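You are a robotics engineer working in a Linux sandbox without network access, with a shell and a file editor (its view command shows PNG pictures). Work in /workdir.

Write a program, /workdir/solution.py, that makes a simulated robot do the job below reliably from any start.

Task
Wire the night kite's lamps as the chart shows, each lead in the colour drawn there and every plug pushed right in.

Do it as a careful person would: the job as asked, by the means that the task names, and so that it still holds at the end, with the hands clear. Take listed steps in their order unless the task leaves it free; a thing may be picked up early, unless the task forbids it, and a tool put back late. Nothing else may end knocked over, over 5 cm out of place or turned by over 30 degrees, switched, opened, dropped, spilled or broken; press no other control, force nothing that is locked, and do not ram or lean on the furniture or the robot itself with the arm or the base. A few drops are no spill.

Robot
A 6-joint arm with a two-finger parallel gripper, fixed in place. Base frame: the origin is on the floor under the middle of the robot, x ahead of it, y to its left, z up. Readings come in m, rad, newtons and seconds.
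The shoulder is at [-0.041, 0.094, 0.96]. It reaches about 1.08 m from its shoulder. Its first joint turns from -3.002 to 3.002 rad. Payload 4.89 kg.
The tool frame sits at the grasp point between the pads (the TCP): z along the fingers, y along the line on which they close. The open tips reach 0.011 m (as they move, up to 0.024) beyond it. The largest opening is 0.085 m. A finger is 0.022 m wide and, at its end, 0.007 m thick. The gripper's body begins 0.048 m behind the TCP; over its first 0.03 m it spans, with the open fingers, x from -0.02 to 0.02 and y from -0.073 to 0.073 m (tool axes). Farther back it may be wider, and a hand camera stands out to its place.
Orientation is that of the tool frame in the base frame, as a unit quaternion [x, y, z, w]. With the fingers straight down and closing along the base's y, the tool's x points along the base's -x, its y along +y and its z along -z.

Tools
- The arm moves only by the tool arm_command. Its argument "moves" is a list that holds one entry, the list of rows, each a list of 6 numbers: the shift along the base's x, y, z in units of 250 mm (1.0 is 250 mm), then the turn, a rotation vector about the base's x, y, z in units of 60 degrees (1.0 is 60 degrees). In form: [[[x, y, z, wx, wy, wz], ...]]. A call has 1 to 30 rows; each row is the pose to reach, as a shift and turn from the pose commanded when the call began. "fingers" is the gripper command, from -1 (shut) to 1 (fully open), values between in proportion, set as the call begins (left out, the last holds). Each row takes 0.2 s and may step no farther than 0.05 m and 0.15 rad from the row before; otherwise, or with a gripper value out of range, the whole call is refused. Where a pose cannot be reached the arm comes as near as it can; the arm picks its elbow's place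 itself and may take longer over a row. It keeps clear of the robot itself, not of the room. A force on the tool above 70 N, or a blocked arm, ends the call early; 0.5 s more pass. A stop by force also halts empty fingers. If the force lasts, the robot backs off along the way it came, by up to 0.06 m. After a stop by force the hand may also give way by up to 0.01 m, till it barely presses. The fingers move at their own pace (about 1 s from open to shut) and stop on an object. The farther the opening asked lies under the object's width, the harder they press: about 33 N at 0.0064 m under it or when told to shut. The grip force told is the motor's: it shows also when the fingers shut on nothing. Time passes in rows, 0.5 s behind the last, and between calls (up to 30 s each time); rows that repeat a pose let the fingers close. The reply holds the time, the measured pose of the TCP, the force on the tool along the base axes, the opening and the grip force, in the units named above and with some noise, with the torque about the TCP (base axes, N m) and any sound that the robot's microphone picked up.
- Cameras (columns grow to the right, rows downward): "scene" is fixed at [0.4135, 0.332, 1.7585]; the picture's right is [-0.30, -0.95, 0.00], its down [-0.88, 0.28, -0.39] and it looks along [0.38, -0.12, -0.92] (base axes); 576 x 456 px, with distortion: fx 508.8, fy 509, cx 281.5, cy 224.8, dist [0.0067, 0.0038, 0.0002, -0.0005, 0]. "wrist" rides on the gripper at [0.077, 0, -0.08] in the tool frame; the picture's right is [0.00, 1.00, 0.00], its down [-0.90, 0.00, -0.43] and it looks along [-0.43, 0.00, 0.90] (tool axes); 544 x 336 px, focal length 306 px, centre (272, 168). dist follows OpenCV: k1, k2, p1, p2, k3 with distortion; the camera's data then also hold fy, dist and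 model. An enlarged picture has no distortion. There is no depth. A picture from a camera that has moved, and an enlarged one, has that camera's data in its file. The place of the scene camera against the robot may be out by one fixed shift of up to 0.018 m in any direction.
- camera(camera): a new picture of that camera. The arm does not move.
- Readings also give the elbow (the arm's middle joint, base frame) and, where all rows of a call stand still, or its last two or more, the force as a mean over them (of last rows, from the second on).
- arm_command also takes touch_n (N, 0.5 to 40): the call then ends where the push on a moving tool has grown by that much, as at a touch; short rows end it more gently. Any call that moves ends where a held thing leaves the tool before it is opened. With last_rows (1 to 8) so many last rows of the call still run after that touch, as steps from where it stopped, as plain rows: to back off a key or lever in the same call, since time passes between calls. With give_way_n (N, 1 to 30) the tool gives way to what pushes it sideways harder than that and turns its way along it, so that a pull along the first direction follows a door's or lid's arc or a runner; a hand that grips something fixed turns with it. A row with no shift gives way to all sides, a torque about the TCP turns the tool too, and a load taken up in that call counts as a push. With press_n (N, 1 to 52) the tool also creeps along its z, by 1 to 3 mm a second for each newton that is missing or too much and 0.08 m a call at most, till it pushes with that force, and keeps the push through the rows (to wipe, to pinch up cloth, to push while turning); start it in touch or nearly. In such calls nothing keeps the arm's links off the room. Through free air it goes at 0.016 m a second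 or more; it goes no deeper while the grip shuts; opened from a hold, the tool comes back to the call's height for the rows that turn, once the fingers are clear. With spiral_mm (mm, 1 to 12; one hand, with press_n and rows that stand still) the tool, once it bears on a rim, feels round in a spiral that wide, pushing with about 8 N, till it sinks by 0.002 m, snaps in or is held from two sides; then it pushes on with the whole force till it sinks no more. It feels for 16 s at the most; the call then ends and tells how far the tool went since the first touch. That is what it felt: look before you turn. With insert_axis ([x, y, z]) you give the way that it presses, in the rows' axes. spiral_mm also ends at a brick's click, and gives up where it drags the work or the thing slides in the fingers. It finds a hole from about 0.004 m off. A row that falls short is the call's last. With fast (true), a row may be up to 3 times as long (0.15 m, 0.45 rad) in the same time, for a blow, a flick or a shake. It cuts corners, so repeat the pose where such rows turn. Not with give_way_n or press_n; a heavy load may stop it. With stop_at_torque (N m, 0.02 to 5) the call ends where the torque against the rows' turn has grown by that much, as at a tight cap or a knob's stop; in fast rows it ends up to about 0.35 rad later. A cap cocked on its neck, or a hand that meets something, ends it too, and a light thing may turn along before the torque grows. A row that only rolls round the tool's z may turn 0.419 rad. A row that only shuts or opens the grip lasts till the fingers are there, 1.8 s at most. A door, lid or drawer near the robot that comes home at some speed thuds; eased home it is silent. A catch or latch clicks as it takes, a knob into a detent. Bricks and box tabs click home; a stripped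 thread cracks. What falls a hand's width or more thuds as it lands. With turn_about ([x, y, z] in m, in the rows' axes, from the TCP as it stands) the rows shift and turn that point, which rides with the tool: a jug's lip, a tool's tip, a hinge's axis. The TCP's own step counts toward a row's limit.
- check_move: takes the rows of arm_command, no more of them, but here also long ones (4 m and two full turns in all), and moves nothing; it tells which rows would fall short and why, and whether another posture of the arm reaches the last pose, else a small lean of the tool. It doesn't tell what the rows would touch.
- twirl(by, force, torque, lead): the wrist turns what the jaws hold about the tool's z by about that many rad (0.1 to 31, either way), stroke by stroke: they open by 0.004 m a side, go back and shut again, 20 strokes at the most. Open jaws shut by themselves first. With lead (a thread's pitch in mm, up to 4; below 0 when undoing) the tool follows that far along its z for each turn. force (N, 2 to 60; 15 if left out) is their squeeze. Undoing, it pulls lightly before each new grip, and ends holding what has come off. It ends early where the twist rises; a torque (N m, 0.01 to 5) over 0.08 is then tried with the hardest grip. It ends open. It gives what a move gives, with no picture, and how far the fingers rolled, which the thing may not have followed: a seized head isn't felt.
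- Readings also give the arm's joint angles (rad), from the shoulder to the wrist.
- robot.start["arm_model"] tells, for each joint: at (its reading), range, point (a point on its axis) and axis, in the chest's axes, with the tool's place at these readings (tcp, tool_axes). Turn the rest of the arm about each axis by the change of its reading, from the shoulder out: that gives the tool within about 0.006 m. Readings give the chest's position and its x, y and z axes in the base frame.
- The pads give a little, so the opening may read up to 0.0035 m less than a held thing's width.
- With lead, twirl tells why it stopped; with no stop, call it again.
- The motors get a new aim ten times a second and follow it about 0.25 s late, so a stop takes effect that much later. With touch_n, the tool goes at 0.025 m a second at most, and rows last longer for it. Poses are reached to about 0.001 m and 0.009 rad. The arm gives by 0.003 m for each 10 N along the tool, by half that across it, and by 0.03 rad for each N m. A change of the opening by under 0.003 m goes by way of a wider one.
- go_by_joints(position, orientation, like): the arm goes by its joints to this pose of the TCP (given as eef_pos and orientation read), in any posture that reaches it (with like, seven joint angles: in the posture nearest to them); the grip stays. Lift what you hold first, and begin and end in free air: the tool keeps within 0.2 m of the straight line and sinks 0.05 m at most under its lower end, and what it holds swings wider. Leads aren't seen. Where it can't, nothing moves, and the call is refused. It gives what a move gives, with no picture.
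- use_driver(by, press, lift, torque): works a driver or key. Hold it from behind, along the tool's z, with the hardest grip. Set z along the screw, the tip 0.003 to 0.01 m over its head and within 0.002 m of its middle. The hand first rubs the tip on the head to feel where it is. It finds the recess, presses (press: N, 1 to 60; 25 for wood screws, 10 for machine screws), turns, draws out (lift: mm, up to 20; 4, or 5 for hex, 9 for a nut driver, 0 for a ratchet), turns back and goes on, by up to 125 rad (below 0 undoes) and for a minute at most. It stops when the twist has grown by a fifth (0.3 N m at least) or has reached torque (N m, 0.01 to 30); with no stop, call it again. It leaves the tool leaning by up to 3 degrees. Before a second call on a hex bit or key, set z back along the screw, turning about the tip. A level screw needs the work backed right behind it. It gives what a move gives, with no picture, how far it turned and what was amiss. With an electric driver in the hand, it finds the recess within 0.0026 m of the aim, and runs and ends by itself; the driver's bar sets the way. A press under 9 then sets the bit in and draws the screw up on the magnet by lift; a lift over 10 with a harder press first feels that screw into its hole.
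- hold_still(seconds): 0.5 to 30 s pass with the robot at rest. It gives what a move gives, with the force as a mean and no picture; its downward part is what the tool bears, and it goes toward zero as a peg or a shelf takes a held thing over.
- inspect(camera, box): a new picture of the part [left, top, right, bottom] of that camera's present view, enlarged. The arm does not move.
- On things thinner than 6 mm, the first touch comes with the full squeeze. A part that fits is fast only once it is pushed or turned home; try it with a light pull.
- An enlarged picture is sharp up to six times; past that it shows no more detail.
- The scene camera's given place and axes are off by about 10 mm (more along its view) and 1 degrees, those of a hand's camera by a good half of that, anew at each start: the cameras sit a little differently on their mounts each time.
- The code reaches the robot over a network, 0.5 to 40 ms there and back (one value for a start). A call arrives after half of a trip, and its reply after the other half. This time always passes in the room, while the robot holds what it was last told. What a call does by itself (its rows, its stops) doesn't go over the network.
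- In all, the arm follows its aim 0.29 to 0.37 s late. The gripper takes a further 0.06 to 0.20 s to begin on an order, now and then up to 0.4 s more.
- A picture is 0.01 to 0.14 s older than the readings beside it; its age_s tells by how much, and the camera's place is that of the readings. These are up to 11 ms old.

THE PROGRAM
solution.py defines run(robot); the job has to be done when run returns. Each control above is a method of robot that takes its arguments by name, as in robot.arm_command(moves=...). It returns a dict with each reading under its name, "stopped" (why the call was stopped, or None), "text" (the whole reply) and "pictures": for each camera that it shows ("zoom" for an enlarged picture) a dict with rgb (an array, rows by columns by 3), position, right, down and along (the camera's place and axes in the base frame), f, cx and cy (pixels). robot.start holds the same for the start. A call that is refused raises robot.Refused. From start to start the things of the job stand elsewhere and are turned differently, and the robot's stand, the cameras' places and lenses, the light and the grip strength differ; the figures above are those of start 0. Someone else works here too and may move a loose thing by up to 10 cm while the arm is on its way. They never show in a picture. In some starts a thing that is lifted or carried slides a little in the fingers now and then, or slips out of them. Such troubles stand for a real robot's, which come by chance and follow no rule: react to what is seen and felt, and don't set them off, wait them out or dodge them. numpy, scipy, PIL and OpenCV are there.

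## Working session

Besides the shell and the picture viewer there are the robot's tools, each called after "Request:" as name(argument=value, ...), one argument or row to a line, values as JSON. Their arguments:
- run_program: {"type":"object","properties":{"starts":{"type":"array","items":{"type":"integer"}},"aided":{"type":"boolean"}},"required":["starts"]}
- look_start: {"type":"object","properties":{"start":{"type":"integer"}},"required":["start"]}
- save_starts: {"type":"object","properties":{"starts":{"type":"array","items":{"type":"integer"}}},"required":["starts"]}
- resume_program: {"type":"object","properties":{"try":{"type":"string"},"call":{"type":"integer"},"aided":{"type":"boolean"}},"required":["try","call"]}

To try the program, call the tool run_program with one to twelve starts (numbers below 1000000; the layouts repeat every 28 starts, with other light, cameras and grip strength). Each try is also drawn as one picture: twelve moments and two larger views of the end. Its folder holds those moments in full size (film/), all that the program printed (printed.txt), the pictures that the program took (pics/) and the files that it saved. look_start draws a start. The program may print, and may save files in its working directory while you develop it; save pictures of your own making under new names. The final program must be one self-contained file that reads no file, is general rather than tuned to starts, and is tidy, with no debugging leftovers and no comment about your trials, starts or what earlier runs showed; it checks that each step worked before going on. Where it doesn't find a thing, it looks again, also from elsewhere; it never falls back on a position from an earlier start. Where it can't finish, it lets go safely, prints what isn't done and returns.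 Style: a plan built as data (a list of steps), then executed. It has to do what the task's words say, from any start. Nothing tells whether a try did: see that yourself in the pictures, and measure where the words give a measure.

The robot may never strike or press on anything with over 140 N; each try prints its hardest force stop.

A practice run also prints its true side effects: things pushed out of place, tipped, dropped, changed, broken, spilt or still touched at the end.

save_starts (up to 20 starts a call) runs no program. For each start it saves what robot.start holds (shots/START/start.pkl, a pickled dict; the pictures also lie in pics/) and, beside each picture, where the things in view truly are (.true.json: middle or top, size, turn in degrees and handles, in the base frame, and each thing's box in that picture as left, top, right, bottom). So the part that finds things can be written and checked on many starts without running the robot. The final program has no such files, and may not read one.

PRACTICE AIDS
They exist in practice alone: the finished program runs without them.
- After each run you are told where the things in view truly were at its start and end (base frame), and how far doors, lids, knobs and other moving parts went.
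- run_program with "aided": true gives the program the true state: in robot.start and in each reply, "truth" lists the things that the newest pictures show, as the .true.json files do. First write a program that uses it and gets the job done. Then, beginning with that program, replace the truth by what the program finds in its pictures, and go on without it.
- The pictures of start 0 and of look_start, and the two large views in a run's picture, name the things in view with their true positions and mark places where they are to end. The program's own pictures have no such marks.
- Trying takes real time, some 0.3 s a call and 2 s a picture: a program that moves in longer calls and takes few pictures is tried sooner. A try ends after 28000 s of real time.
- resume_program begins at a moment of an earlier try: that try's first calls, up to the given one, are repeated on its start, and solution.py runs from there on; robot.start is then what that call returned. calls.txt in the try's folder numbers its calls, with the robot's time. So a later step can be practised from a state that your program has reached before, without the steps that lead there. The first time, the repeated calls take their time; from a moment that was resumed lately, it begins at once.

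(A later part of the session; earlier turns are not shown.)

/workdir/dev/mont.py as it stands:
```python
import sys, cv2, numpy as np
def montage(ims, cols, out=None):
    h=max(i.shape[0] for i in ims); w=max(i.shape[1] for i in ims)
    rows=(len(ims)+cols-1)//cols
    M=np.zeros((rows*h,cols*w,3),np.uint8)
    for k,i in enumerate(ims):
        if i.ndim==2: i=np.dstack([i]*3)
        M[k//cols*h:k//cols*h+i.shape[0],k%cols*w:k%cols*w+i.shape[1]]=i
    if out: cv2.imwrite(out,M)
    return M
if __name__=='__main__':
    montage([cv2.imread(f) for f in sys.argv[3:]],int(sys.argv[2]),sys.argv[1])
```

```bash
cd /workdir; cat parts/60_worker.py
```

```text
# ---------------------------------------------------------------- getting about and finding things

class Scout:
    """Moves the hand round what is known to be there, and looks."""

    def __init__(self, robot):
        self.robot = robot
        self.arm = Arm(robot)
        self.eyes = Eyes(robot, self.arm)
        self.world, self.held, self.least_opening, self.tried_spots = None, None, 0.0, []

    def move(self, rows, opening=None, **options):
        stopped = self.arm.follow(rows, opening, **options)
        if self.held and (self.arm.opening < self.least_opening or "left the tool" in str(stopped)):
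            raise Trouble("the lead slipped in the fingers")
        if stopped:
            raise Trouble(f"the arm stopped: {stopped}")

    def travel(self, goal, opening=None, rest=2, load=NO_LOAD, **style):
        if self.world is None:
            rows = rows_along(swept(self.arm.aim, goal))
        else:
            widest = max(self.arm.opening, opening or 0)
            rows = route(self.world.obstacles(), self.arm.aim, goal, widest, load, **style)
        self.move(rows + [goal] * rest, opening)

    def view_from_afar(self, target, distance, slants, yaw=0.0, opening=None, over_fingers=0.0):
        """Takes the camera to the first pose within reach; tells whether there was one."""
        for slant in slants:
            pose = looking_at(target, distance, yaw, np.radians(slant), over_fingers)
            if joints_for(*pose) is not None:
                self.travel(pose, opening)
                return True
        return False

    def find_kite(self):
        scene = self.robot.camera(camera="scene")["pictures"]["scene"]
        rough = find_sail(View(scene, scene["position"], camera_axes(scene)))
        around = [USUAL_TABLE_HEIGHT * UP + 0.7 * heading(angle) for angle in np.radians([20, -25, 65, 0, 45])]
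        for target in ([rough.origin] if rough else []) + around:
            if self.view_from_afar(target, 0.5, range(15, 50, 5), opening=FULL_OPENING):
                rough = find_sail(self.eyes.view(self.eyes.shoot()))
                kite = rough and self.measure_kite(rough)
                if kite:
                    self.world = World(kite)
                    return
        raise Trouble("the kite was not found")

    def measure_kite(self, rough):
        if not self.view_from_afar(rough.to_base([0, 0, 0.02]), 0.33, range(10, 40, 5), rough.yaw):
            return None
        shots = [self.eyes.shoot()]
        view = self.eyes.view(shots[0])
        self.eyes.gains = white_balance(view)
        kite = find_sockets(view, find_sail(view) or rough)
        if kite is None:
            return None
        middle = kite.to_base([-0.03, 0, 0.02])
        for distance, yaw, slant in [(0.26, 70, 25), (0.24, 0, 45), (0.26, -70, 25), (0.2, 0, 10)]:
            if self.view_from_afar(middle, distance, [slant, slant + 10], kite.yaw + np.radians(yaw)):
                shots.append(self.eyes.shoot())
        return self.eyes.calibrate(shots, kite)

    def study_chart(self):
        kite = self.world.kite
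        for side, distance in [(0, 0.5), (0, 0.42), (0.15, 0.55), (-0.15, 0.55)]:
            if self.view_from_afar(kite.to_base([0.27, side, 0.17]), distance, (62, 55, 48), kite.yaw):
                chart = find_chart(self.eyes.view(self.eyes.shoot()), kite)
                leads = chart and read_chart(self.eyes.look(chart.drawn([-0.01, 0]), 0.27), chart)
                if leads:
                    self.world.chart = np.float32(chart.height_at(self.world.grid))
                    return leads
        raise Trouble("the chart could not be read")

    def survey(self, colour, aside=0.0):
        """Looks over the whole table, notes the loose leads, and returns what may be loose plugs of one colour."""
        world, kite = self.world, self.world.kite
        if not self.view_from_afar(kite.to_base([0.06, aside, 0]), 0.62, range(5, 50, 5), kite.yaw, 0, 0.08):
            return []
        view = self.eyes.look_wide()
        world.note_table(view)
        world.note_leads([view])
        grid = kite.to_base(plane_grid(np.arange(-0.25, 0.5, 0.001), np.arange(-0.66, 0.66, 0.001), PLUG_RADIUS))
        ground = cv2.erode(np.uint8(world.table | (cv2.dilate(world.fittings, disc(3)) > 0)), disc(3))
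        found = [search_plug([view], colour, blob) for blob in blobs(view, colour, grid) if ground[world.cell(blob)]]
        found = [fit_plug([view], plug, LYING_FLAT) for plug in found if plug.match > 0.4]
        for plug in found:
            plug.match -= 0.25 * world.has_lookalike(view, plug.centre)
        return distinct(found, least=0.42)

    def doubt(self, plug):
        """What speaks against a plug seen from afar: a poor fit, and earlier tries at that place."""
        tries = sum(flat_distance(plug.centre, spot) < 0.01 for spot in self.tried_spots)
        return 100 * ramp(plug.match, 0.72, 0.45) + 45 * tries

    def search(self, colour, wanted):
        """Surveys the table from one place after another, till a wanted plug shows clearly."""
        found = []
        for aside in (0, -0.25, 0.25):
            found += filter(wanted, self.survey(colour, aside))
            if any(self.doubt(plug) < 50 for plug in found):
                break
        if not found:
            raise Trouble(f"no loose {colour} plug was found")
        return distinct(found, least=0)

    def look_from_two_sides(self, plug, span):
        views = []
        for pose in stereo_pair(self.world.obstacles(), plug, self.arm.aim, 0.025):
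            self.travel(pose, 0.025)
            views.append(self.eyes.look(plug.centre, span))
        self.world.note_leads(views)
        return views

    def look_closely(self, rough, radius, wanted=lambda plug: True):
        """The loose plug of that colour near a rough place, measured from two sides."""
        self.tried_spots.append(rough.centre)
        for _ in range(3):
            views = self.look_from_two_sides(rough, min(0.08 + 1.3 * radius, 0.17))
            found = list(filter(wanted, self.plugs_near(views, rough, radius)))
            if not found:
                raise Trouble(f"the {rough.colour} plug is not where it was expected")
            plug = min(found, key=lambda plug: flat_distance(plug.centre, rough.centre) - 0.01 * plug.axis @ rough.axis)
            as_expected = np.linalg.norm(plug.centre - rough.centre) < 0.006 and plug.axis @ rough.axis > 0.95
            if as_expected or well_seen(plug, views):
                break
            rough, radius = plug, 0.03
        return self.settled(views, plug)

    def plugs_near(self, views, rough, radius):
        world, found = self.world, []
        offsets = np.arange(-radius - 0.03, radius + 0.03, 0.001)
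        grid = np.r_[rough.centre[:2], world.kite.table + PLUG_RADIUS] + plane_grid(offsets, offsets, 0)
        rises, tilts = np.arange(0, 0.06, 0.003), np.radians([0, 25, -25, -50, -75])
        for order in (views, views[::-1]):
            for blob in blobs(order[0], rough.colour, grid):
                plug = search_plug(order, rough.colour, blob, rises, tilts)
                is_new = all(np.linalg.norm(plug.centre - other.centre) > 0.01 for other in found)
                if plug.match > 0.55 and world.may_lie(plug) and is_new:
                    found.append(fit_plug(views, plug, [FREE] * 5))
        return [plug for plug in distinct(found)
                if world.may_lie(plug) and flat_distance(plug.centre, rough.centre) < radius]

    def settled(self, views, plug):
        """A plug that seems to lie flat on the bare table is fitted again as lying so."""
        level = self.world.kite.table + PLUG_RADIUS
        on_kite = self.world.fittings[self.world.cell(plug.centre)] > 0
        if plug.centre[2] - level > 0.0015 or abs(plug.axis[2]) > 0.12 or on_kite:
            return plug
        flat = Plug(plug.colour, np.r_[plug.centre[:2], level], heading(bearing(plug.axis)))
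        return fit_plug(views, flat, LYING_FLAT)

    def seat_from_here(self, socket):
        """How far the socket's plug stands proud: endless if the socket is empty, None if it can't be seen."""
        spot = self.world.kite.socket(socket)
        back = camera_place(self.arm.pose) - spot
        if np.linalg.norm(back) > 0.34 or unit(back)[2] > 0.8 or not self.eyes.has_in_view(spot):
            return None
        view = self.eyes.look(spot + 0.005 * UP, 0.07)
        rise, clearness = foot_height(view, spot)
        if clearness > 0.2 and -0.002 < rise < PLUG_HALF - BODY_HALF:
            return rise
        return np.inf if find_ring(view, spot, 0.001) is not None else None

    def look_at_seat(self, socket):
        """The same from several sides, till one look finds the plug right in or two agree that it isn't."""
        rises, poses = [], None
        for _ in range(5):
            rise = self.seat_from_here(socket)
            rises += [] if rise is None else [rise]
            if len(rises) == 2 or (rises and rises[0] < 0.6 * PROUD):
                break
            if poses is None:
                poses = viewpoints(self.world.obstacles(), self.world.kite.socket(socket), 0.25, self.arm.opening,
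                                   slants=(42, 55))
            here = camera_place(self.arm.aim)
            poses = [(cost, pose) for cost, pose in poses if np.linalg.norm(camera_place(pose) - here) > 0.08]
            if not poses:
                break
            self.travel(min(poses, key=lambda option: option[0] + effort(self.arm.aim, option[1]))[1])
        if len(rises) == 2 and np.isinf(rises).sum() == 1:
            return min(rises)
        return np.mean(rises) if rises else None


# ---------------------------------------------------------------- handling the leads

class Worker(Scout):
    def __init__(self, robot):
        super().__init__(robot)
        self.way_back, self.anchor, self.seat_yaws, self.landings = [], None, {}, defaultdict(list)
        self.checked, self.parked, self.mishaps, self.lying = set(), False, Counter(), []

    def pick(self, plug, grasp):
        """Takes a last look from close by, and grasps the plug if it has stayed where it was."""
        self.travel(backed_off(grasp.pose), grasp.opening)
        view = self.eyes.look(plug.centre, 0.07)
        above = UP if abs(plug.axis[2]) < 0.75 else unit(view.position - plug.centre)
        again = fit_plug([view], plug, LYING_FLAT, above)
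        shift = again.centre - plug.centre
        if again.match < 0.6 or np.linalg.norm(shift) > 0.004 or again.axis @ plug.axis < 0.98:
            raise Trouble(f"the {plug.colour} plug is not as it was seen before")
        self.grasp(shifted(grasp.pose, shift), grasp.held)

    def grasp(self, pose, held, openings=ON_PLUG):
        """Goes in from the stand-off and shuts the fingers; for a cable they first feel for the table."""
        self.checked, self.parked = set(), False
        self.arm.line_to(backed_off(pose, 0.015), 0.4)
        self.arm.line_to(pose, 0.1, rest=1, touch_n=6)
        if np.linalg.norm(self.arm.pose[0] - pose[0]) > 0.0035:
            raise Trouble("the fingers met something on their way to a lead")
        if openings == ON_CABLE:
            self.arm.line_to(shifted(pose, -0.006 * UP), 0.015, touch_n=3)
        self.arm.set_opening(0)
        if not openings[0] < self.arm.opening < openings[1]:
            raise Trouble(f"the grasp missed: the fingers shut to {self.arm.opening * 1000:.1f} mm")
        held = held.placed(pose).in_frame(self.arm.pose)
        self.held = Plug(held.colour, held.centre * [1, 0, 1], unit(held.axis * [1, 0, 1]))
        self.least_opening, self.way_back = openings[0], [pose]

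    def hoist(self):
        """Lifts the held plug till its lead hangs free."""
        start, level = self.arm.aim, self.world.kite.table + LEAD_SPAN[self.held.colour] + 0.08
        clear = raised(start, start[0][2] + 0.04)
        goal = raised((start[0], aligning(start[1][:, 2], -UP) @ start[1]), level)
        if start[0][2] < level - 0.05:
            self.move(rows_along(straight(start, clear), 0.3) + rows_along(swept(clear, goal), 0.6, smooth=True))

    def lay(self, rows):
        """Carries the hanging lead to the first of the rows, and lays it out along them."""
        if not rows:
            raise Trouble(f"there is no room to lay the {self.held.colour} lead down")
        self.travel(rows[0], rest=0, load=hanging_points(self.held, rows[0][1]), pace=0.8, smooth=True)
        self.move(rows[:1] * 5 + rows[1:] + rows[-1:])

    def push_down(self, socket, yaw):
        """Lowers the held plug along the socket's axis till it bears."""
        seated = self.world.seated(socket, self.held.colour)
        pose = seat_pose(self.held, seated, yaw)
        over = self.held.placed(self.arm.aim).centre[2] - seated.centre[2]
        self.arm.follow([shifted(pose, rise * UP) for rise in np.arange(over - 0.002, -0.011, -0.002)], touch_n=14)

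    def push_home(self, socket, yaw):
        """Pushes the held plug into the socket under it till it snaps, feeling round for the hole if need be."""
        self.push_down(socket, yaw)
        if "snap" not in self.arm.heard:
            self.arm.follow([self.arm.aim] * 3, press_n=18, spiral_mm=8, insert_axis=[0, 0, -1])
        if "snap" not in self.arm.heard:
            raise Trouble(f"the plug did not go into {socket}")
        self.world.plugged[socket], self.seat_yaws[socket] = self.held.colour, yaw

    def let_go(self, opening=RELEASE_OPENING):
        self.held, self.anchor = None, None
        self.arm.set_opening(opening)
        obstacles, ways = self.world.obstacles(), [backed_off(self.arm.aim, distance) for distance in (0.1, 0.08, 0.06)]
        clear = next((pose for pose in ways if np.isfinite(obstacles.cost(pose, opening))), backed_off(self.arm.aim))
        self.arm.line_to(clear, 0.3, rest=1)

    def find_trailing(self, anchor):
        """The free plug of the lead that is plugged into the anchor; it may have rolled a long way."""
        expected = self.world.trailing[anchor]

        def wanted(plug):
            return self.world.may_trail(anchor, plug) and not lies_among(plug, self.lying, 0.012)

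        if self.mishaps[anchor] == 1:
            with suppress(Trouble):
                return self.look_closely(expected, 0.1, wanted)
        rough = min(self.search(expected.colour, wanted),
                    key=lambda plug: self.doubt(plug) + 50 * flat_distance(plug.centre, expected.centre))
        return self.look_closely(rough, 0.06, wanted)

    def choose_loose_plug(self, colour):
        """The plug by which a loose lead is best picked up."""
        world = self.world
        plugs = self.search(colour, lambda plug: not lies_among(plug, world.trailing.values(), 0.04))
        self.lying, best, limit = [plug for plug in plugs if plug.match > 0.6], None, np.inf
        for plug in plugs:
            cost = self.doubt(plug) + 20 * (not world.lies_free(plug, plugs))
            if cost < limit:
                grasp, fits = choose_any_grasp(world.obstacles(plug), plug)
                cost += grasp.cost + 15 * (not fits) if grasp else 50
            if cost < limit:
                best, limit = plug, cost
        return best

    def note_taken(self, plug):
        lead = self.world.lead_of(plug)
        self.world.forget(plug.colour, lead)
        self.lying = [other for other in self.lying if not lead[self.world.cell(other.centre)]]

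    def pick_cable(self, colour):
        """Picks a loose lead up by its cable."""
        world = self.world
        self.survey(colour)
        spots = [spot for spot in world.cable_spots(colour) if self.doubt(spot) == 0]
        rough, _ = choose_cable_grasp(world, spots)
        self.tried_spots.append(rough.centre)
        self.look_from_two_sides(rough, 0.13)
        spots = [spot for spot in world.cable_spots(colour) if flat_distance(spot.centre, rough.centre) < 0.04]
        spot, grasp = choose_cable_grasp(world, spots)
        self.travel(backed_off(grasp.pose), grasp.opening)
        self.grasp(grasp.pose, grasp.held, ON_CABLE)
        self.note_taken(spot)

    def take_loose_lead(self, colour):
        """Picks up a loose lead as it must be held for plugging in; first lays it out elsewhere if need be."""
        self.mishaps[colour] += 1
        if self.mishaps[colour] % 3 == 0:
            self.pick_cable(colour)
            self.put_aside()
        for _ in range(3):
            plug = self.look_closely(self.choose_loose_plug(colour), 0.025)
            grasp, fits = choose_any_grasp(self.world.obstacles(plug), plug)
            if grasp:
                self.pick(plug, grasp)
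                self.note_taken(plug)
            else:
                self.pick_cable(colour)
            if fits:
                del self.mishaps[colour]
                return
            self.put_aside()
        raise Trouble(f"the {colour} lead did not come to lie within reach")

    def put_aside(self):
        """Lays the held lead out on a free part of the table."""
        self.hoist()
        self.lay(choose_strip(self.world, self.held, self.arm.aim))
        self.let_go(0.03)

    def grasp_standing(self, socket, rise=0.0):
        """Grasps a plug that stands in a socket, from the side it was put in from if that is still free."""
        plug = self.world.seated(socket, self.world.plugged[socket])
        plug.centre += rise * UP
        held = usual_grasp(Plug(plug.colour, np.zeros(3), heading(0)))[1]
        costs = seat_costs(self.world.obstacles(left_out=socket), held, plug)
        cost, yaw = choose_yaw({yaw: cost + 8 * self.mishaps[socket, yaw] for yaw, cost in costs.items()},
                               self.seat_yaws[socket])
        if np.isinf(cost):
            raise Trouble(f"the plug in {socket} can't be grasped")
        self.mishaps[socket, yaw] += 1
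        pose = seat_pose(held, plug, yaw)
        self.travel(backed_off(pose, 0.07), RELEASE_OPENING)
        try:
            self.grasp(pose, held)
        finally:
            if self.arm.opening < ON_CABLE[0]:
                self.world.note_pulled_out(socket)
        return yaw

    def unplug(self, socket):
        """Draws the only plug of a lead that is in out of its socket again, and keeps hold of it."""
        world = self.world
        self.grasp_standing(socket)
        del world.plugged[socket], world.trailing[socket], self.mishaps[socket]
        self.arm.line_to(shifted(self.arm.aim, HOVER * UP), 0.05)
        self.arm.heard_pop = False
        world.forget(self.held.colour, flat_distance(world.grid, self.arm.aim[0]) < LEAD_SPAN[self.held.colour])

    def plug_first_end(self, ends):
        """Puts the held plug into one of the sockets, laying its lead down on the way."""
        self.hoist()
        layout = choose_layout(self.world, self.held, ends, self.landings[ends])
        self.lay(layout and layout.rows)
        self.landings[ends].append(layout.trailing.centre)
        self.push_home(layout.first, layout.yaw)
        self.world.trailing[layout.first] = layout.trailing
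        self.let_go()

    def plug_second_end(self, colour, anchor, socket):
        """Takes the plug that trails from the anchor's lead and puts it into the socket."""
        world = self.world
        self.mishaps[anchor] += 1
        plug = world.trailing[anchor] = self.find_trailing(anchor)
        obstacles = world.obstacles(plug)
        costs = seat_costs(obstacles, usual_grasp(plug)[1], world.seated(socket, colour))
        grasp = choose_grasp(obstacles, plug, limit=45, then=lambda pose, held: finish(
            obstacles, world, anchor, socket, pose, held, costs)[0])
        if grasp is None:
            self.mishaps[anchor] += 1
            raise Trouble(f"the {colour} lead's second plug can't be grasped")
        self.pick(plug, grasp)
        self.anchor = anchor
        world.forget(colour, world.lead_of(plug))
        costs = seat_costs(obstacles, self.held, world.seated(socket, colour))
        _, yaw, rows = finish(obstacles, world, anchor, socket, self.arm.aim, self.held, costs)
        self.way_back = rows[::-1] + self.way_back
        self.move(rows + rows[-1:])
        self.push_home(socket, yaw)
        world.arches.add((anchor, socket))
        del world.trailing[anchor], self.mishaps[anchor]
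        self.let_go()

    # ------------------------------------------------------------ the steps of the plan

    def wire(self, colour, *ends):
        """Wires one lead, from whatever state it is in."""
        world = self.world
        anchor = next((end for end in ends if end in world.plugged), None)
        if anchor is None:
            self.take_loose_lead(colour)
            self.plug_first_end(ends)
        elif self.mishaps[anchor] >= 3:
            self.unplug(anchor)
            self.plug_first_end(ends)
        if not self.arm.heard_pop:
            anchor, socket = sorted(ends, key=lambda end: end not in world.plugged)
            self.plug_second_end(colour, anchor, socket)
            self.check(socket)

    def check(self, socket):
        """Makes sure that a plug is right in: pushes it if it stands proud, and notes if it is gone."""
        rise = self.look_at_seat(socket)
        if rise == np.inf:
            self.world.note_pulled_out(socket)
        elif rise is not None and rise > PROUD and self.mishaps[socket, "pushed"] < 2:
            self.mishaps[socket, "pushed"] += 1
            self.push_down(socket, self.grasp_standing(socket, rise))
            self.let_go()
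        else:
            self.checked.add(socket)

    def check_all(self):
        for socket in [socket for socket in SOCKETS if socket in self.world.plugged]:
            self.check(socket)
        self.arm.heard_pop = False

    def park(self):
        """Takes the hand well away from the kite."""
        self.view_from_afar(self.world.kite.origin, 0.55, range(10, 50, 5), self.world.kite.yaw)
        self.parked = True

    def recover(self):
        """Puts down what is in the fingers and takes the hand clear."""
        try:
            if self.held and self.arm.opening > ON_CABLE[0]:
                self.put_back() if self.anchor else self.put_aside()
            elif self.anchor:
                self.world.trailing[self.anchor].centre[:2] = self.arm.aim[0][:2]
        finally:
            self.let_go(max(self.arm.opening + 0.008, RELEASE_OPENING))

    def put_back(self):
        """Takes a tethered plug back to where it was picked up."""
        nearest = np.argmin([np.linalg.norm(position - self.arm.aim[0]) for position, _ in self.way_back[:-1]])
        rows = [shifted(row, 0.004 * UP) for row in self.way_back[nearest:]]
        self.arm.follow(rows_along(straight(self.arm.aim, rows[0]), 0.2) + rows[1:])
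```

```bash
cd /workdir; cat parts/30_plugs.py parts/35_chart.py parts/55_eyes.py
```

```text
# ---------------------------------------------------------------- leads and their plugs

PLUG_RADIUS, BODY_HALF, PLUG_HALF, CABLE_RADIUS = 0.0065, 0.013, 0.023, 0.0018
COLOURS = ("red", "yellow", "white", "green")
LEAD_SPAN = {"red": 0.237, "yellow": 0.25, "white": 0.265, "green": 0.217}
FREE, SURE = 20.0, 50000.0
LYING_FLAT = (FREE, FREE, SURE, FREE, SURE)
WOOD = np.array([160.0, 121.0, 74.0])


@dataclass
class Plug:
    """The middle of a plug's body and the direction in which its pin points."""
    colour: str
    centre: np.ndarray
    axis: np.ndarray
    match: float = 1.0

    def at(self, distance):
        return self.centre + distance * self.axis

    def normal(self, above=UP):
        """The direction square to the plug that is nearest to above."""
        above = above if abs(above @ self.axis) < 0.95 else np.roll(above, 1)
        return unit(above - (above @ self.axis) * self.axis)

    def in_frame(self, pose):
        return Plug(self.colour, (self.centre - pose[0]) @ pose[1], self.axis @ pose[1], self.match)

    def placed(self, pose):
        return Plug(self.colour, pose[0] + pose[1] @ self.centre, pose[1] @ self.axis, self.match)


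def white_balance(view):
    """Gains that give the table's wood its usual colour."""
    rgb = view.rgb.reshape(-1, 3).astype(float)
    wood = rgb[(rgb[:, 0] > 1.15 * rgb[:, 1]) & (rgb[:, 1] > 1.3 * rgb[:, 2]) & (rgb[:, 2] > 30)]
    return WOOD / np.median(wood, 0) if len(wood) > 2000 else np.ones(3)


def colour_map(view, colour):
    """For each pixel, from 0 to 1, how much it looks like a lead of that colour, or like wood."""
    if not view.cache:
        r, g, b = np.moveaxis(cv2.GaussianBlur(view.rgb.astype(np.float32), (0, 0), 0.6) * view.gains, 2, 0)
        total, least, most = r + g + b + 12, np.minimum(np.minimum(r, g), b), np.maximum(np.maximum(r, g), b)
        maps = {"red": ramp((r - g) / total, 0.19, 0.34),
                "yellow": ramp((np.minimum(r, g) - b) / total, 0.175, 0.26),
                "white": ramp((most - least) / total, 0.17, 0.08) * ramp(least, 65, 115),
                "green": ramp((g - np.maximum(r, b)) / total, 0.01, 0.15),
                "wood": ramp((r - b) / total, 0.1, 0.16) * ramp((g - b) / total, 0.04, 0.08)}
        view.cache = {name: (values * (1 - view.hidden)).astype(np.float32) for name, values in maps.items()}
    return view.cache[colour]


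def probes():
    """Places along and across a plug (mm) where its colour should and should not show, with weights."""
    groups = [(0.7, [(s, r) for s in (-11, -6, 0, 6, 11) for r in (-4.5, 0, 4.5)]),
              (0.3, [(s, 0) for s in (-16, -19, -22, -25, -28, -31)]),
              (-0.55, [(s, r) for s in (-11, -6, 0, 6, 11) for r in (-9, 9)]),
              (-0.2, [(s, r) for s in (-19, -23, -28) for r in (-6.5, 6.5)]),
              (-0.25, [(16, -5), (16, 5), (20, -5), (20, 5), (26, 0), (29, 0), (32, 0)])]
    return np.array([(s / 1000, r / 1000, weight / len(places)) for weight, places in groups for s, r in places]).T


PROBE_ALONG, PROBE_ACROSS, PROBE_WEIGHT = probes()


def plug_match(view, colour, centres, axes):
    """How well each of many plug poses agrees with the view: about 1 at best."""
    across = np.cross(axes, centres - view.position)
    across /= np.linalg.norm(across, axis=1, keepdims=True) + 1e-9
    points = centres[:, None] + PROBE_ALONG[:, None] * axes[:, None] + PROBE_ACROSS[:, None] * across[:, None]
    return view.sample(colour_map(view, colour), points) @ PROBE_WEIGHT


def coverage(view, rays, plug, swell):
    """How much of each ray's pixel the plug's coloured parts cover."""
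    to_plug = plug.centre - view.position
    cosine = rays @ plug.axis
    sine = np.sqrt(np.maximum(1 - cosine ** 2, 1e-4))
    aside = np.abs(rays @ np.cross(plug.axis, to_plug)) / sine
    along = (cosine * (rays @ to_plug) - plug.axis @ to_plug) / sine ** 2
    soft = max(0.00025, 0.8 * np.linalg.norm(to_plug) / view.focal[0])
    parts = [(0.0, BODY_HALF, PLUG_RADIUS, 1.0), (-0.0155, 0.0025, 0.0039, 1.0), (-0.0205, 0.0025, 0.0031, 1.0),
             (-0.026, 0.004, CABLE_RADIUS, 1.0), (0.0175, 0.005, 0.0026, 0.6 * (plug.colour == "white"))]
    free = 1.0
    for middle, half, radius, strength in parts:
        end = (half - np.abs(along - middle)) * sine + np.abs(cosine) * np.sqrt(np.maximum(radius ** 2 - aside ** 2, 0))
        free = np.minimum(free, 1 - strength * expit((radius + swell - aside) / soft) * expit((end + swell) / soft))
    return 1 - free


def fit_plug(views, guess, sureness, above=UP):
    """Fits the plug's outline to the views.

    Sureness weighs the guess: its shift along, sideways and upwards, then its swing sideways and upwards.
    """
    along, across = np.meshgrid(np.linspace(-0.029, 0.024, 54), np.linspace(-0.012, 0.012, 33))
    normal = guess.normal(above)
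    frame = np.array([guess.axis, np.cross(normal, guess.axis), normal])
    plug, values = guess, np.zeros(6)

    def trial(v):
        return Plug(guess.colour, guess.centre + v[:3] @ frame, unit(guess.axis + v[3:5] @ frame[1:] / PLUG_HALF))

    def misfit(v):
        return np.concatenate([coverage(view, rays, trial(v), v[5]) - seen for view, rays, seen in patches] + [v * [*sureness, 2000]])

    for _ in range(2):
        patches = []
        for view in views:
            side = unit(np.cross(plug.axis, plug.centre - view.position))
            points = plug.centre + along[..., None] * plug.axis + across[..., None] * side
            covered = sum(view.sample(colour_map(view, other), points) for other in COLOURS if other not in (plug.colour, "white"))
            keep = view.sees(points) & (covered < 0.3)
            rays = points[keep] - view.position
            patches.append((view, rays / np.linalg.norm(rays, axis=1, keepdims=True), view.sample(colour_map(view, plug.colour), points)[keep]))
        values = least_squares(misfit, values, x_scale=0.001, max_nfev=15, xtol=1e-3).x
        plug = trial(values)
    model = np.concatenate([coverage(view, rays, plug, values[5]) for view, rays, _ in patches])
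    seen = np.concatenate([patch[2] for patch in patches])
    plug.match = np.minimum(model, seen).sum() / max(np.maximum(model, seen).sum(), 400)
    return plug


def blobs(view, colour, grid):
    """The points of a level millimetre grid at which something as thick as a plug shows."""
    shown = view.sample(colour_map(view, colour), grid)
    smooth = cv2.GaussianBlur(shown, (0, 0), 4.5)
    peak = smooth - cv2.GaussianBlur(shown, (0, 0), 15)
    return list(grid[(smooth > 0.45) & (peak > 0.27) & (peak == cv2.dilate(peak, np.ones((15, 15))))])


def search_plug(views, colour, blob, rises=(0.0,), tilts=(0.0,)):
    """The best of many plug poses on the first view's line of sight to the blob."""
    sight = blob - views[0].position
    spots = [blob + sight * rise / sight[2] for rise in rises]
    axes = [heading(yaw) * np.cos(tilt) + UP * np.sin(tilt) for yaw in np.radians(np.arange(0, 360, 10)) for tilt in tilts]
    centres = np.array([spot + shift * axis for spot in spots for axis in axes for shift in (-0.003, 0.0015, 0.006)])
    axes = np.tile(np.repeat(axes, 3, 0), (len(spots), 1))
    match = np.mean([plug_match(view, colour, centres, axes) for view in views], 0)
    best = match.argmax()
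    return Plug(colour, centres[best], axes[best], match[best])


def distinct(plugs, least=0.6):
    """The plugs that fit well, each only once."""
    kept = []
    for plug in sorted(plugs, key=lambda plug: -plug.match):
        if plug.match > least and all(np.linalg.norm(plug.centre - other.centre) > 0.011 for other in kept):
            kept.append(plug)
    return kept


def lies_among(plug, others, distance):
    return any(flat_distance(plug.centre, other.centre) < distance for other in others)


def foot_height(view, socket):
    """How far over the socket the lower edge of a plug's body shows, and how clearly."""
    step = 0.0002
    rises, sides = np.arange(-0.004, 0.016, step), bearing(view.position - socket) + np.linspace(-0.9, 0.9, 19)
    points = socket + rises[:, None, None] * UP + PLUG_RADIUS * np.array([heading(side) for side in sides])
    if not view.sees(points).all():
        return 0.0, 0.0
    light = np.log(view.sample(view.rgb.astype(np.float32), points).max(2) + 12)
    edge = np.quantile(ndimage.gaussian_filter1d(light, 1.5, axis=0, order=1), 0.3, axis=1) * 5
    best = edge.argmax()
    return rises[best], edge[best] - np.abs(edge[best + 8:best + 30]).max(initial=0)


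# ---------------------------------------------------------------- the chart

CARD_WIDTH, CARD_HEIGHT, CARD_LEAN = 0.426, 0.304, np.radians(30)
DRAWING_SCALE, DRAWING_ORIGIN = 0.805, 0.124


@dataclass
class Chart:
    """A folded card, placed by the middle of its front foot."""
    foot: np.ndarray
    yaw: float

    def drawn(self, plan):
        """Where points of the kite's plan are drawn on the card."""
        plan = np.asarray(plan, float) * DRAWING_SCALE
        up, left = plan[..., 0] + DRAWING_ORIGIN, plan[..., 1]
        return np.stack([up * np.sin(CARD_LEAN), left, up * np.cos(CARD_LEAN)], -1) @ rot_z(self.yaw).T + self.foot

    def height_at(self, points):
        local = (points - self.foot) @ rot_z(self.yaw)
        half = CARD_HEIGHT * np.sin(CARD_LEAN)
        slope = np.clip(half - np.abs(local[..., 0] - half), 0, None) / np.tan(CARD_LEAN)
        return slope * (np.abs(local[..., 1]) < CARD_WIDTH / 2)


def find_chart(view, kite):
    """The chart's pose from the pale blue sail that is drawn on it, or None."""
    r, _, b = np.moveaxis(cv2.GaussianBlur(view.rgb.astype(np.float32), (0, 0), 0.7) * view.gains, 2, 0)
    pale = cv2.morphologyEx(np.uint8((b > 1.11 * r) & (b < 1.9 * r) & (r > 70)), cv2.MORPH_CLOSE, np.ones((9, 9)))
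    outlines = cv2.findContours(pale, cv2.RETR_EXTERNAL, cv2.CHAIN_APPROX_NONE)[0]
    for outline in sorted(outlines, key=cv2.contourArea, reverse=True)[:3]:
        if cv2.contourArea(outline) < 2000:
            break
        corners = cv2.minEnclosingTriangle(outline.astype(np.float32))[1].reshape(3, 2)

        def misfit(values):
            drawn = view.project(Chart(np.r_[values[:2], kite.table], values[2]).drawn(SAIL))
            return (drawn - corners[np.linalg.norm(drawn[:, None] - corners, axis=2).argmin(1)]).ravel()

        guess = view.on_plane(corners.mean(0), kite.table + 0.09) - 0.05 * heading(kite.yaw)
        fit = least_squares(misfit, [*guess[:2], kite.yaw], x_scale=0.01)
        if np.abs(fit.fun).max() < 0.015 * view.focal[0]:
            return Chart(np.r_[fit.x[:2], kite.table], fit.x[2])
    return None


def read_chart(view, chart):
    """The drawn leads as (colour, socket, socket), or None if the drawing can't be made out."""
    step = 0.001
    xs, ys = np.arange(-0.13, 0.17, step), np.arange(-0.25, 0.25, step)
    card = chart.drawn(plane_grid(xs, ys, 0)[..., :2])
    inside = cv2.fillPoly(np.zeros(card.shape[:2], np.uint8), [np.int32((SAIL - [xs[0], ys[0]])[:, ::-1] / step)], 1)
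    inks = {colour: view.sample(colour_map(view, colour), card) for colour in COLOURS}
    light = (view.sample(view.rgb.astype(np.float32), card) * view.gains).min(2)
    inks["white"] = ramp(light / np.median(light[inside == 0]), 0.7, 0.9) * cv2.erode(inside, np.ones((7, 7)))
    dots = {name: tuple(np.int32(np.round((np.array(place) - [xs[0], ys[0]]) / step))) for name, place in SOCKETS.items()}
    spots = {colour: cv2.dilate(cv2.GaussianBlur(ink, (0, 0), 2), np.ones((3, 3))) for colour, ink in inks.items()}
    leads = []
    for colour in COLOURS:
        names = [name for name, dot in dots.items() if spots[colour][dot] >= max(0.4, *(spot[dot] for spot in spots.values()))]
        for gap in range(1, 10):
            labels = ndimage.label(cv2.dilate(np.uint8(inks[colour] > 0.4), disc(gap)))[0]
            groups = [[name for name in names if labels[dots[name]] == label] for label in {labels[dots[name]] for name in names}]
            if all(len(group) == 2 for group in groups):
                leads += [(colour, *group) for group in groups]
                break
    return leads if 2 * len(leads) == len(SOCKETS) else None


# ---------------------------------------------------------------- the hand's camera

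def looking_at(target, distance, yaw, slant, over_fingers=0.0):
    """The tool pose whose camera sees the target from that far, slanting from straight down.

    The target shows at an angle over the picture's middle, away from the fingers.
    """
    axes = hand(yaw, np.arcsin(0.43) - slant - over_fingers)
    sight = CAMERA_AXES @ [0, -np.sin(over_fingers), np.cos(over_fingers)]
    return target - axes @ (CAMERA_AT + distance * sight), axes


def viewpoints(obstacles, target, distance, opening, yaws=range(-150, 181, 30), slants=(5, 20, 35, 50)):
    """Free poses from which the camera sees the target, each with its cost."""
    poses = [looking_at(target, distance, *np.radians(angles), 0.15) for angles in product(yaws, slants)]
    return [(cost, pose) for pose in poses if (cost := obstacles.cost(pose, opening)) < 4]


def effort(start, end):
    return np.abs(joints_for(*end, strict=False) - joints_for(*start, strict=False)).max()


def sight_on(plug, camera):
    """From which side of its length a camera sees the plug, and how nearly end on."""
    back, normal = unit(camera - plug.centre), plug.normal()
    return np.arctan2(back @ np.cross(plug.axis, normal), back @ normal), abs(back @ plug.axis)


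def camera_place(pose):
    return pose[0] + pose[1] @ CAMERA_AT


def stereo_pair(obstacles, plug, start, opening):
    """Two poses that see a plug from either side of its length."""
    options = []
    for cost, pose in viewpoints(obstacles, plug.centre, 0.25, opening):
        side, end_on = sight_on(plug, camera_place(pose))
        steep = unit(camera_place(pose) - plug.centre)[2]
        options.append((cost + 4 * ramp(end_on, 0.4, 0.9) + 2 * ramp(steep, 0.8, 0.5), side, joints_for(*pose), pose))
    if not options:
        raise Trouble("the camera can't be brought to a plug")
    pair = min(product(options, repeat=2), key=lambda two: (
        two[0][0] + two[1][0] + 10 * ramp(abs(wrap(two[0][1] - two[1][1])), 0.9, 0)
        + np.abs(two[0][2] - two[1][2]).max() / 3))
    return sorted((option[3] for option in pair), key=lambda pose: effort(start, pose))


def well_seen(plug, views):
    """Whether two views pin the plug down."""
    (first, first_end_on), (second, second_end_on) = (sight_on(plug, view.position) for view in views)
    whole = all(view.sees(np.array([[plug.at(-0.03), plug.at(0.025)]])).all() for view in views)
    return whole and abs(wrap(first - second)) > 0.5 and max(first_end_on, second_end_on) < 0.8


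@dataclass
class Shot:
    picture: dict
    tcp: np.ndarray
    opening: float


class Eyes:
    """Takes pictures with the hand's camera and learns how that camera sits on its mount."""

    def __init__(self, robot, arm):
        self.robot, self.arm = robot, arm
        self.mount_error, self.gains = np.zeros(6), np.ones(3)
        self.lens = self.view(self.shoot())

    def shoot(self, box=None):
        if box is None:
            picture = self.robot.camera(camera="wrist")["pictures"]["wrist"]
        else:
            picture = self.robot.inspect(camera="wrist", box=[int(edge) for edge in box])["pictures"]["zoom"]
        return Shot(picture, self.arm.pose[0], self.arm.opening)

    def placed(self, shot, mount_error):
        """Place and axes of the camera, and axes of the tool, when the shot was taken."""
        given = camera_axes(shot.picture)
        tool = given @ CAMERA_AXES.T
        return shot.tcp + tool @ (CAMERA_AT + mount_error[:3]), given @ rotation(mount_error[3:]), tool

    def view(self, shot):
        position, axes, tool = self.placed(shot, self.mount_error)
        view = View(shot.picture, position, axes)
        view.tool, view.gains = (shot.tcp, tool), self.gains
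        for corners in finger_blocks(shot.opening):
            outline = view.project(shot.tcp + corners.reshape(-1, 3) @ tool.T)
            cv2.fillConvexPoly(view.hidden, cv2.convexHull(np.int32(np.clip(outline, -9999, 9999))), 1)
        view.hidden = cv2.dilate(view.hidden, np.ones((int(view.focal[0] / 120) * 2 + 1,) * 2))
        return view

    def before_lens(self, point):
        position, axes = self.arm.pose
        return ((point - position) @ axes - CAMERA_AT - self.mount_error[:3]) @ CAMERA_AXES

    def has_in_view(self, point):
        local = self.before_lens(point)
        return (np.abs(local[:2]) + 0.025 < local[2] * self.lens.size / 2 / self.lens.focal).all()

    def look(self, at, span):
        """An enlarged view that shows span metres of the picture's height round a point."""
        local = self.before_lens(at)
        half = self.lens.size / 2 * np.clip(self.lens.focal[0] * span / local[2] / self.lens.size[1], 1 / 6, 1)
        middle = np.clip(local[:2] / local[2] * self.lens.focal + self.lens.centre, half, self.lens.size - half)
        return self.view(self.shoot([*(middle - half), *(middle + half)]))

    def look_wide(self):
        """The whole view at twice the size, put together from four enlarged ones."""
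        width, height = self.lens.size // 2
        shots = [[self.shoot([x, y, x + width, y + height]) for x in (0, width)] for y in (0, height)]
        rgb = np.vstack([np.hstack([shot.picture["rgb"] for shot in row]) for row in shots])
        return self.view(Shot({**shots[0][0].picture, "rgb": rgb}, shots[0][0].tcp, shots[0][0].opening))

    def calibrate(self, shots, kite):
        """Fits the camera's mount and the kite's pose to the sockets' rings; returns the kite, or None."""
        for slack in (0.012, 0.004, 0.002):
            views = [self.view(shot) for shot in shots]
            seen = [(k, name, find_ring(view, kite.socket(name), slack)) for k, view in enumerate(views) for name in SOCKETS]
            seen = [ring for ring in seen if ring[2] is not None]
            if len(seen) < 5 * len(shots):
                return None

            def misfit(values):
                trial = Kite(values[6:9], values[9])
                for view, shot in zip(views, shots):
                    view.position, view.axes, _ = self.placed(shot, values[:6])
                errors = [views[k].project(trial.socket(name)) - pixel for k, name, pixel in seen]
                return np.r_[np.concatenate(errors), values[:6] * 20]

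            fit = least_squares(misfit, np.r_[self.mount_error, kite.origin, kite.yaw], loss="cauchy", f_scale=0.5, x_scale=0.001)
            self.mount_error, kite = fit.x[:6], Kite(fit.x[6:9], fit.x[9])
        return kite if np.median(np.abs(fit.fun)) < 0.4 else None
```

```bash
cd /workdir; cat dev/debug.py dev/lib.py; sed -n '/#100 /,/#125 /p' runs/022_start18/log.txt | cut -c1-220; grep -n "look_at_seat\|seat_from" runs/022_start23/log.txt | cut -c1-200
```

```text
# ======== DEV ONLY
import pickle, time, traceback, gzip, os
np.set_printoptions(precision=4, suppress=True, linewidth=170)
OPT = dict(snaps=True, give_up=14, resume=None, offset=None, grips=True, hang=0)
#OPT#
_L = open("log.txt", "w"); _T0 = time.time()
def log(*a): print(*a, file=_L, flush=True)
def mm(v): return "[" + " ".join(f"{1000 * x:.1f}" for x in np.atleast_1d(v)) + "]"
class GiveUp(BaseException): pass
class _Spy:
    def __init__(s, r): s.r, s.start, s.n, s.truth, s.t, s.np, s.W, s.Refused, s.troubles, s.busy = r, r.start, 0, [], 0, 0, None, r.Refused, 0, 0
    def __getattr__(s, name):
        f = getattr(s.r, name)
        if not callable(f): return f
        def g(**k):
            t = time.time(); s.n += 1; out = f(**k); s.busy += time.time() - t
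            if out.get("pictures"):
                s.np += 1; s.truth = out.get("truth") or []
                if isinstance(s.truth, dict): s.truth = s.truth.get("things", [])
            if "time" in out: s.t = out["time"]
            if name == "arm_command" and (out.get("heard") or out["stopped"] or "press_n" in k) and not (out.get("heard") == "snap" and "changed by as much" in str(out["stopped"])):
                st = str(out["stopped"]); st = st[11:17] + " touch" if "changed by as much" in st else st[:90]
                log(f"      #{s.n} heard={out.get('heard')} {st} F={out['contact_force']} w={out['gripper_width']}", out.get("the tool went since the first touch") if "press_n" in k else "")
            return out
        return g
    def true(s, plug):
        c = [np.array(t["centre"]) for t in s.truth if t["name"] == plug.colour + " plug"]
        c = min(c, key=lambda p: np.linalg.norm(p - plug.centre), default=None)
        return "err " + mm(plug.centre - c) if c is not None and np.linalg.norm(c - plug.centre) < 0.03 else "err ?"
    def snap(s, tag, wide=False):
        if not OPT["snaps"]: return
        sc = s.scene; v = View(sc, sc["position"], camera_axes(sc)); k = s.W.world.kite
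        p = v.project(k.to_base([0.02, 0, 0.03])); h = v.focal[0] * (0.42 if wide else 0.25) / v.depth(k.origin)
        box = [max(p[0] - 1.26 * h, 0), max(p[1] - h, 0), min(p[0] + 1.26 * h, v.size[0]), min(p[1] + h, v.size[1])]
        im = s.inspect(camera="scene", box=[int(b) for b in box])["pictures"]["zoom"]["rgb"]
        cv2.imwrite(f"snap_{s.n:03d}_{tag}.jpg", im[..., ::-1])
def _plain(x):
    if isinstance(x, (list, tuple, set)): return type(x)(_plain(y) for y in x)
    if type(x) is dict: return {k: _plain(v) for k, v in x.items()}
    if isinstance(x, View): return {"@": "View", **vars(x), "cache": {}}
    if isinstance(x, World): return {"@": "World", **{k: _plain(v) for k, v in vars(x).items() if k not in ("grid", "fittings")}}
    if isinstance(x, (Plug, Kite, Grasp, Chart)): return {"@": type(x).__name__, **_plain(vars(x))}
    return x
def _rich(x):
    if isinstance(x, (list, tuple, set)): return type(x)(_rich(y) for y in x)
    if type(x) is dict:
        d = {k: _rich(v) for k, v in x.items() if k != "@"}
        if "@" not in x: return d
        c = globals()[x["@"]]; o = World(d["kite"]) if c is World else c.__new__(c); o.__dict__.update(d); return o
    return x
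VIEWS = []
def dump(W, tag, extra=None):
    st = {k: v for k, v in vars(W).items() if k not in ("robot", "arm", "eyes")}
    with gzip.open(f"state_{W.robot.n:03d}_{tag}.pk", "wb", 1) as f:
        pickle.dump(_plain(dict(worker=st, aim=W.arm.aim, pose=W.arm.pose, opening=W.arm.opening, mount=W.eyes.mount_error, gains=W.eyes.gains, extra=extra, truth=W.robot.truth)), f)
def _pl(W, p): return f"{p.colour} {mm(W.world.kite.to_kite(p.centre))} az{np.degrees(bearing(p.axis)):.0f} el{np.degrees(np.arcsin(p.axis[2])):.0f} m{p.match:.2f}"
def _gr(g):
    h = g.held
    return f"phi{np.degrees(np.arctan2(h.axis[0], h.axis[2])):.0f} yaw{np.degrees(bearing(-g.pose[1][:, 0])):.0f} open{g.opening * 1000:.0f} cost{g.cost:.1f}"
def _wrap(name, before=None, after=None):
    f = getattr(Worker, name)
    def g(W, *a, **k):
        R = W.robot; R.W = W
        if before:
            r = before(W, *a, **k)
            if r is not None: log(f"#{R.n} t{R.t:.0f} r{time.time() - _T0:.0f} {name}", r)
        try: out = f(W, *a, **k)
        except Trouble as e:
            if not getattr(e, "told", 0):
                e.told = 1; log(f"!! #{R.n} {name}: {e}"); R.troubles += 1
                if W.world: dump(W, "trouble", dict(args=a, views=VIEWS[-3:])); R.snap("trouble", True)
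            raise
        except Exception as e:
            if not getattr(e, "told", 0):
                e.told = 1; log("!! Error", traceback.format_exc()[-1500:]); R.troubles += 1; dump(W, "trouble", dict(args=a, views=VIEWS[-3:]))
            raise
        if after:
            r = after(W, out, *a, **k)
            if r: log(f"   #{R.n} {name} ->", r)
        return out
    setattr(Worker, name, g)
_look = Eyes.look
def _look2(s, *a): v = _look(s, *a); VIEWS.append(v); del VIEWS[:-3]; return v
Eyes.look = _look2
_shoot = Eyes.shoot; META = {}
def _shoot2(s, *a): o = _shoot(s, *a); META[s.robot.n] = (o.tcp, o.opening); pickle.dump(META, open("shots.pk", "wb")); return o
Eyes.shoot = _shoot2
_cl = choose_layout
def choose_layout(*a):
    L = _cl(*a); log("   layout", L and f"{L.first} yaw{np.degrees(L.yaw):.0f} way{np.degrees(bearing(L.trailing.axis)):.0f} cost{L.cost:.1f}"); return L
def _wire(W, *a):
    if W.robot.troubles >= OPT["give_up"]: raise GiveUp
    if a[0] in OPT.get("cable", ()): OPT["cable"].remove(a[0]); W.mishaps[a[0]] = 2
    dump(W, "wire"); return a
def _grip(W, socket, yaw):
    if OPT["grips"]:
        p = W.held.placed(W.arm.pose); v = W.eyes.look(p.centre, 0.065); e = W.robot.true(p)
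        with gzip.open(f"grip_{W.robot.n:03d}.pk", "wb", 1) as f: pickle.dump(_plain((v, W.held, W.robot.truth, W.world.seated(socket, ""))), f)
        log(f"   #{W.robot.n} in hand {e}")
    if OPT["offset"] is not None:
        o = OPT["offset"][len(W.world.plugged) % len(OPT["offset"])]; log("   offset", o)
        W.held.centre = W.held.centre + np.array(o) / 1000 @ W.arm.aim[1]
def _stand(W, o, s):
    return None if o is None else f"{s} rise {o * 1000:.1f} {W.robot.true(W.world.seated(s, W.world.plugged[s]))}"
def _others(W, near):
    W.robot.camera(camera="scene"); R = W.robot
    c = [np.array(t["centre"]) for t in R.truth if t["name"] == near.colour + " plug"]
    return min(c, key=lambda p: np.linalg.norm(p - near.centre), default=np.zeros(3))
def _hang(W, o, goal, *a, **k):
    if len(k.get("load", ())) and OPT.get("hang", 1):
        out = []
        for dt in (1.0, 0.5):
            W.robot.hold_still(seconds=dt); pose = W.arm.pose; h = W.held.placed(pose); tip = h.centre + hanging_tip(W.held, pose[1]) + PLUG_HALF * UP
            lean = bearing((tip - h.centre)); out.append(mm((_others(W, Plug(h.colour, tip, UP)) - tip) @ rot_z(lean)))
        return f"hang {h.colour} el{np.degrees(np.arcsin(h.axis[2])):.0f} " + " ".join(out)
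_wrap("travel", None, _hang)
def _landed(W, o, *a):
    p = list(W.world.trailing.values())[-1]; R = W.robot
    c = min([np.array(t["centre"]) for t in R.truth if t["name"] == p.colour + " plug"], key=lambda c: np.linalg.norm(c - p.centre), default=np.zeros(3))
    return "landed " + mm((c - p.centre) @ rot_z(bearing(p.axis)))
_wrap("plug_first_end", None, _landed); _wrap("find_trailing")
_wrap("wire", _wire)
_wrap("check"); _wrap("check_all", lambda W: dump(W, "check") or "all"); _wrap("search")
_wrap("find_kite", None, lambda W, o: f"{mm(W.world.kite.origin)} mount {mm(W.eyes.mount_error)}")
_wrap("study_chart")
_wrap("survey", None, lambda W, o, *a: " ".join(p.colour[0] + mm(W.world.kite.to_kite(p.centre)[:2]) for p in o) or "nothing")
_wrap("look_closely", None, lambda W, o, r, *a: f"{_pl(W, o)} {W.robot.true(o)} moved along {mm((o.centre - r.centre) @ r.axis)} aside {mm(np.cross(r.axis, o.centre - r.centre)[2])} daz{np.degrees(wrap(bearing(o.axis) - bearing(r.axis))):.0f}")
_wrap("pick", None, lambda W, o, p, g: f"{_gr(g)} w{W.arm.opening} grip{W.arm.reading['grip_force']}")
_wrap("look_at_seat", None, lambda W, o, s: _stand(W, o, s) or s + " unseen")
_wrap("grasp_standing", lambda W, *a: a)
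_wrap("push_home", _grip, lambda W, o, s, y: f"{s} yaw{np.degrees(y):.0f} off {mm(W.held.placed(W.arm.pose).centre - W.world.seated(s, '').centre)}")
_wrap("let_go", None, lambda W, o, *a: W.robot.snap("letgo"))
_wrap("recover", lambda W: f"held={bool(W.held)} anchor={W.anchor} w={W.arm.opening}")
_wrap("pick_cable", lambda W, c: c, lambda W, o, c: f"w{W.arm.opening} z{W.arm.pose[0][2]}"); _wrap("unplug", lambda W, s: s); _wrap("put_aside", lambda W: ""); _wrap("put_back", lambda W: "")
for _n in ("hoist", "lay", "plug_second_end", "take_loose_lead", "park"): _wrap(_n)
_run = run
def run(robot):
    spy = _Spy(robot)
    spy.scene = robot.start["pictures"]["scene"] if not OPT["resume"] else spy.camera(camera="scene")["pictures"]["scene"]
    try:
        if OPT["resume"]:
            st = _rich(pickle.load(gzip.open(OPT["resume"])))
            spy.start = spy.hold_still(seconds=0.5); W = spy.W = Worker(spy); W.__dict__.update(st["worker"]); W.eyes.mount_error, W.eyes.gains = st["mount"], st["gains"]
            execute(make_plan(W, [("red", "POWER", "BATTERY"), ("white", "B", "right IN"), ("yellow", "C", "nose IN"), ("white", "A", "left IN"), ("green", "right OUT", "right tip IN"), ("green", "left OUT", "left tip IN")]), W)
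        else: _run(spy)
    except GiveUp: print("gave up")
    except Exception: log(traceback.format_exc()); print(traceback.format_exc()[-400:])
    spy.snap("end")
    log("END real", round(time.time() - _T0), "in calls", round(spy.busy), "sim", spy.t, "plugged", len(spy.W.world.plugged), "troubles", spy.troubles)
import glob,pickle,json,sys,time
sys.path.insert(0,'/workdir/dev')
from mont import montage
src=''.join(open(f).read() for f in sorted(glob.glob('/workdir/parts/*.py')))
open('/tmp/_parts.py','w').write(src)
exec(compile(src,'/tmp/_parts.py','exec'))
np.set_printoptions(precision=4,suppress=True,linewidth=150)
STARTS=(0,9,11,15,16,23,25)
def load(s):
    d=pickle.load(open(f'/workdir/runs/012_start{s}/data.pkl','rb'))
    e=Eyes.__new__(Eyes); e.mount_error=d['mount']; e.gains=np.ones(3); e.gains=white_balance(e.view(Shot(**d['cal'][0])))
    return d,e,Kite(*d['kite'])
def truth(s):
    t=json.load(open(f'/workdir/shots/{s%28}/pics/000_scene.true.json'))
    return t['things']

def draw_plug(im,v,p,col=(255,0,255),k=1):
    side=unit(np.cross(p.axis,p.centre-v.position))
    pts=[p.at(s)+r*side for s,r in [(.013,.0065),(-.013,.0065),(-.013,-.0065),(.013,-.0065),(.013,0),(.023,0),(.013,0)]]
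    cv2.polylines(im,[np.int32(((v.project(np.array(pts))+.5)*k-.5)*16)],True,col,1,cv2.LINE_AA,4)
def load13(s):
    d=pickle.load(open(f'/workdir/runs/013_start{s}/data.pkl','rb'))
    e=Eyes.__new__(Eyes); e.mount_error=d['mount']; e.gains=np.ones(3); e.gains=white_balance(e.view(Shot(**d['cal'][0])))
    return d,e,Kite(*d['kite'])
import gzip,os,re
_d=open('/workdir/dev/debug.py').read(); exec(_d[_d.index('def _rich'):_d.index('VIEWS = []')])
def state(run,n=None,tag=''):
    fs=[f for f in sorted(glob.glob(f'/workdir/runs/{run}/state_*{tag}.pk')) if n is None or int(f.split('_')[-2])<=n]
    return _rich(pickle.load(gzip.open(fs[-1])))
class Run:
    """views of a run's pictures, by call number"""
    def __init__(s,run):
        s.run=run; st=state(run); s.e=Eyes.__new__(Eyes); s.e.mount_error,s.e.gains=st['mount'],st['gains']; s.kite=st['worker']['world'].kite
        s.log=open(f'/workdir/runs/{run}/log.txt').read(); s.meta={}
        f=f'/workdir/runs/{run}/shots.pk'
        if os.path.exists(f): s.meta=pickle.load(open(f,'rb'))
        else:
            f=sorted(glob.glob(f'/workdir/runs/{run}/grip_*'))[0]; v=_rich(pickle.load(gzip.open(f)))[0]; p=s.pic(int(f[-6:-3]))
            s.off=v.tool[0]-(np.array(p['position'])-camera_axes(p)@CAMERA_AXES.T@CAMERA_AT)
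    def pic(s,n):
        ns=[int(l.split()[0]) for l in open(f'/workdir/runs/{s.run}/calls.txt') if l.split()[-1] in('inspect','camera')]
        fs=sorted(glob.glob(f'/workdir/runs/{s.run}/pics/*.png'),key=lambda f:int(os.path.basename(f).split('_')[0]))[2:]; assert len(fs)==len(ns),(len(fs),len(ns))
        f=fs[ns.index(n)]; p=json.load(open(f[:-3]+'json')); p['rgb']=cv2.imread(f)[...,::-1]; return p
    def view(s,n,opening=.021):
        p=s.pic(n)
        if s.meta: return s.e.view(Shot(p,*s.meta[n]))
        return s.e.view(Shot(p,np.array(p['position'])-camera_axes(p)@CAMERA_AXES.T@CAMERA_AT+s.off,opening))
def wide(R,n):
    ps=[R.pic(k) for k in range(n-3,n+1)]
    return R.e.view(Shot({**ps[0],'rgb':np.vstack([np.hstack([p['rgb'] for p in r]) for r in (ps[:2],ps[2:])])},*R.meta[n-3]))
14:   #58 look_at_seat -> BATTERY rise 0.0 err [0.9 -0.2 -0.7]
32:   #115 look_at_seat -> left IN rise 0.4 err [-0.4 -0.1 0.3]
55:   #178 look_at_seat -> right IN rise -0.2 err [0.2 -0.1 0.3]
68:   #219 look_at_seat -> C rise 0.2 err [0.1 -0.9 -1.7]
81:   #261 look_at_seat -> left tip IN rise -0.8 err [-0.7 -0.2 0.3]
94:   #305 look_at_seat -> right tip IN rise 0.4 err [0.5 -0.2 0.3]
96:   #307 look_at_seat -> POWER rise -0.2 err [-0.3 0.1 0.3]
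97:   #308 look_at_seat -> A rise -0.4 err [-0.2 0.1 0.3]
98:   #310 look_at_seat -> B rise 0.4 err [-0.0 1.1 -0.7]
99:   #315 look_at_seat -> C rise 0.6 err [0.1 -0.9 -1.7]
100:   #318 look_at_seat -> BATTERY rise 0.4 err [0.9 -0.2 -0.7]
101:   #319 look_at_seat -> nose IN rise 0.6 err [-0.1 0.4 0.3]
102:   #320 look_at_seat -> left IN rise 0.2 err [-0.4 -0.1 0.3]
103:   #322 look_at_seat -> left OUT rise 0.0 err [-0.5 -0.1 0.3]
104:   #323 look_at_seat -> left tip IN rise 0.4 err [-0.7 -0.2 0.3]
105:   #325 look_at_seat -> right IN rise -0.6 err [0.2 -0.1 0.3]
106:   #329 look_at_seat -> right OUT rise 0.4 err [0.3 -0.1 0.3]
107:   #331 look_at_seat -> right tip IN rise 0.2 err [0.5 -0.2 0.3]
```

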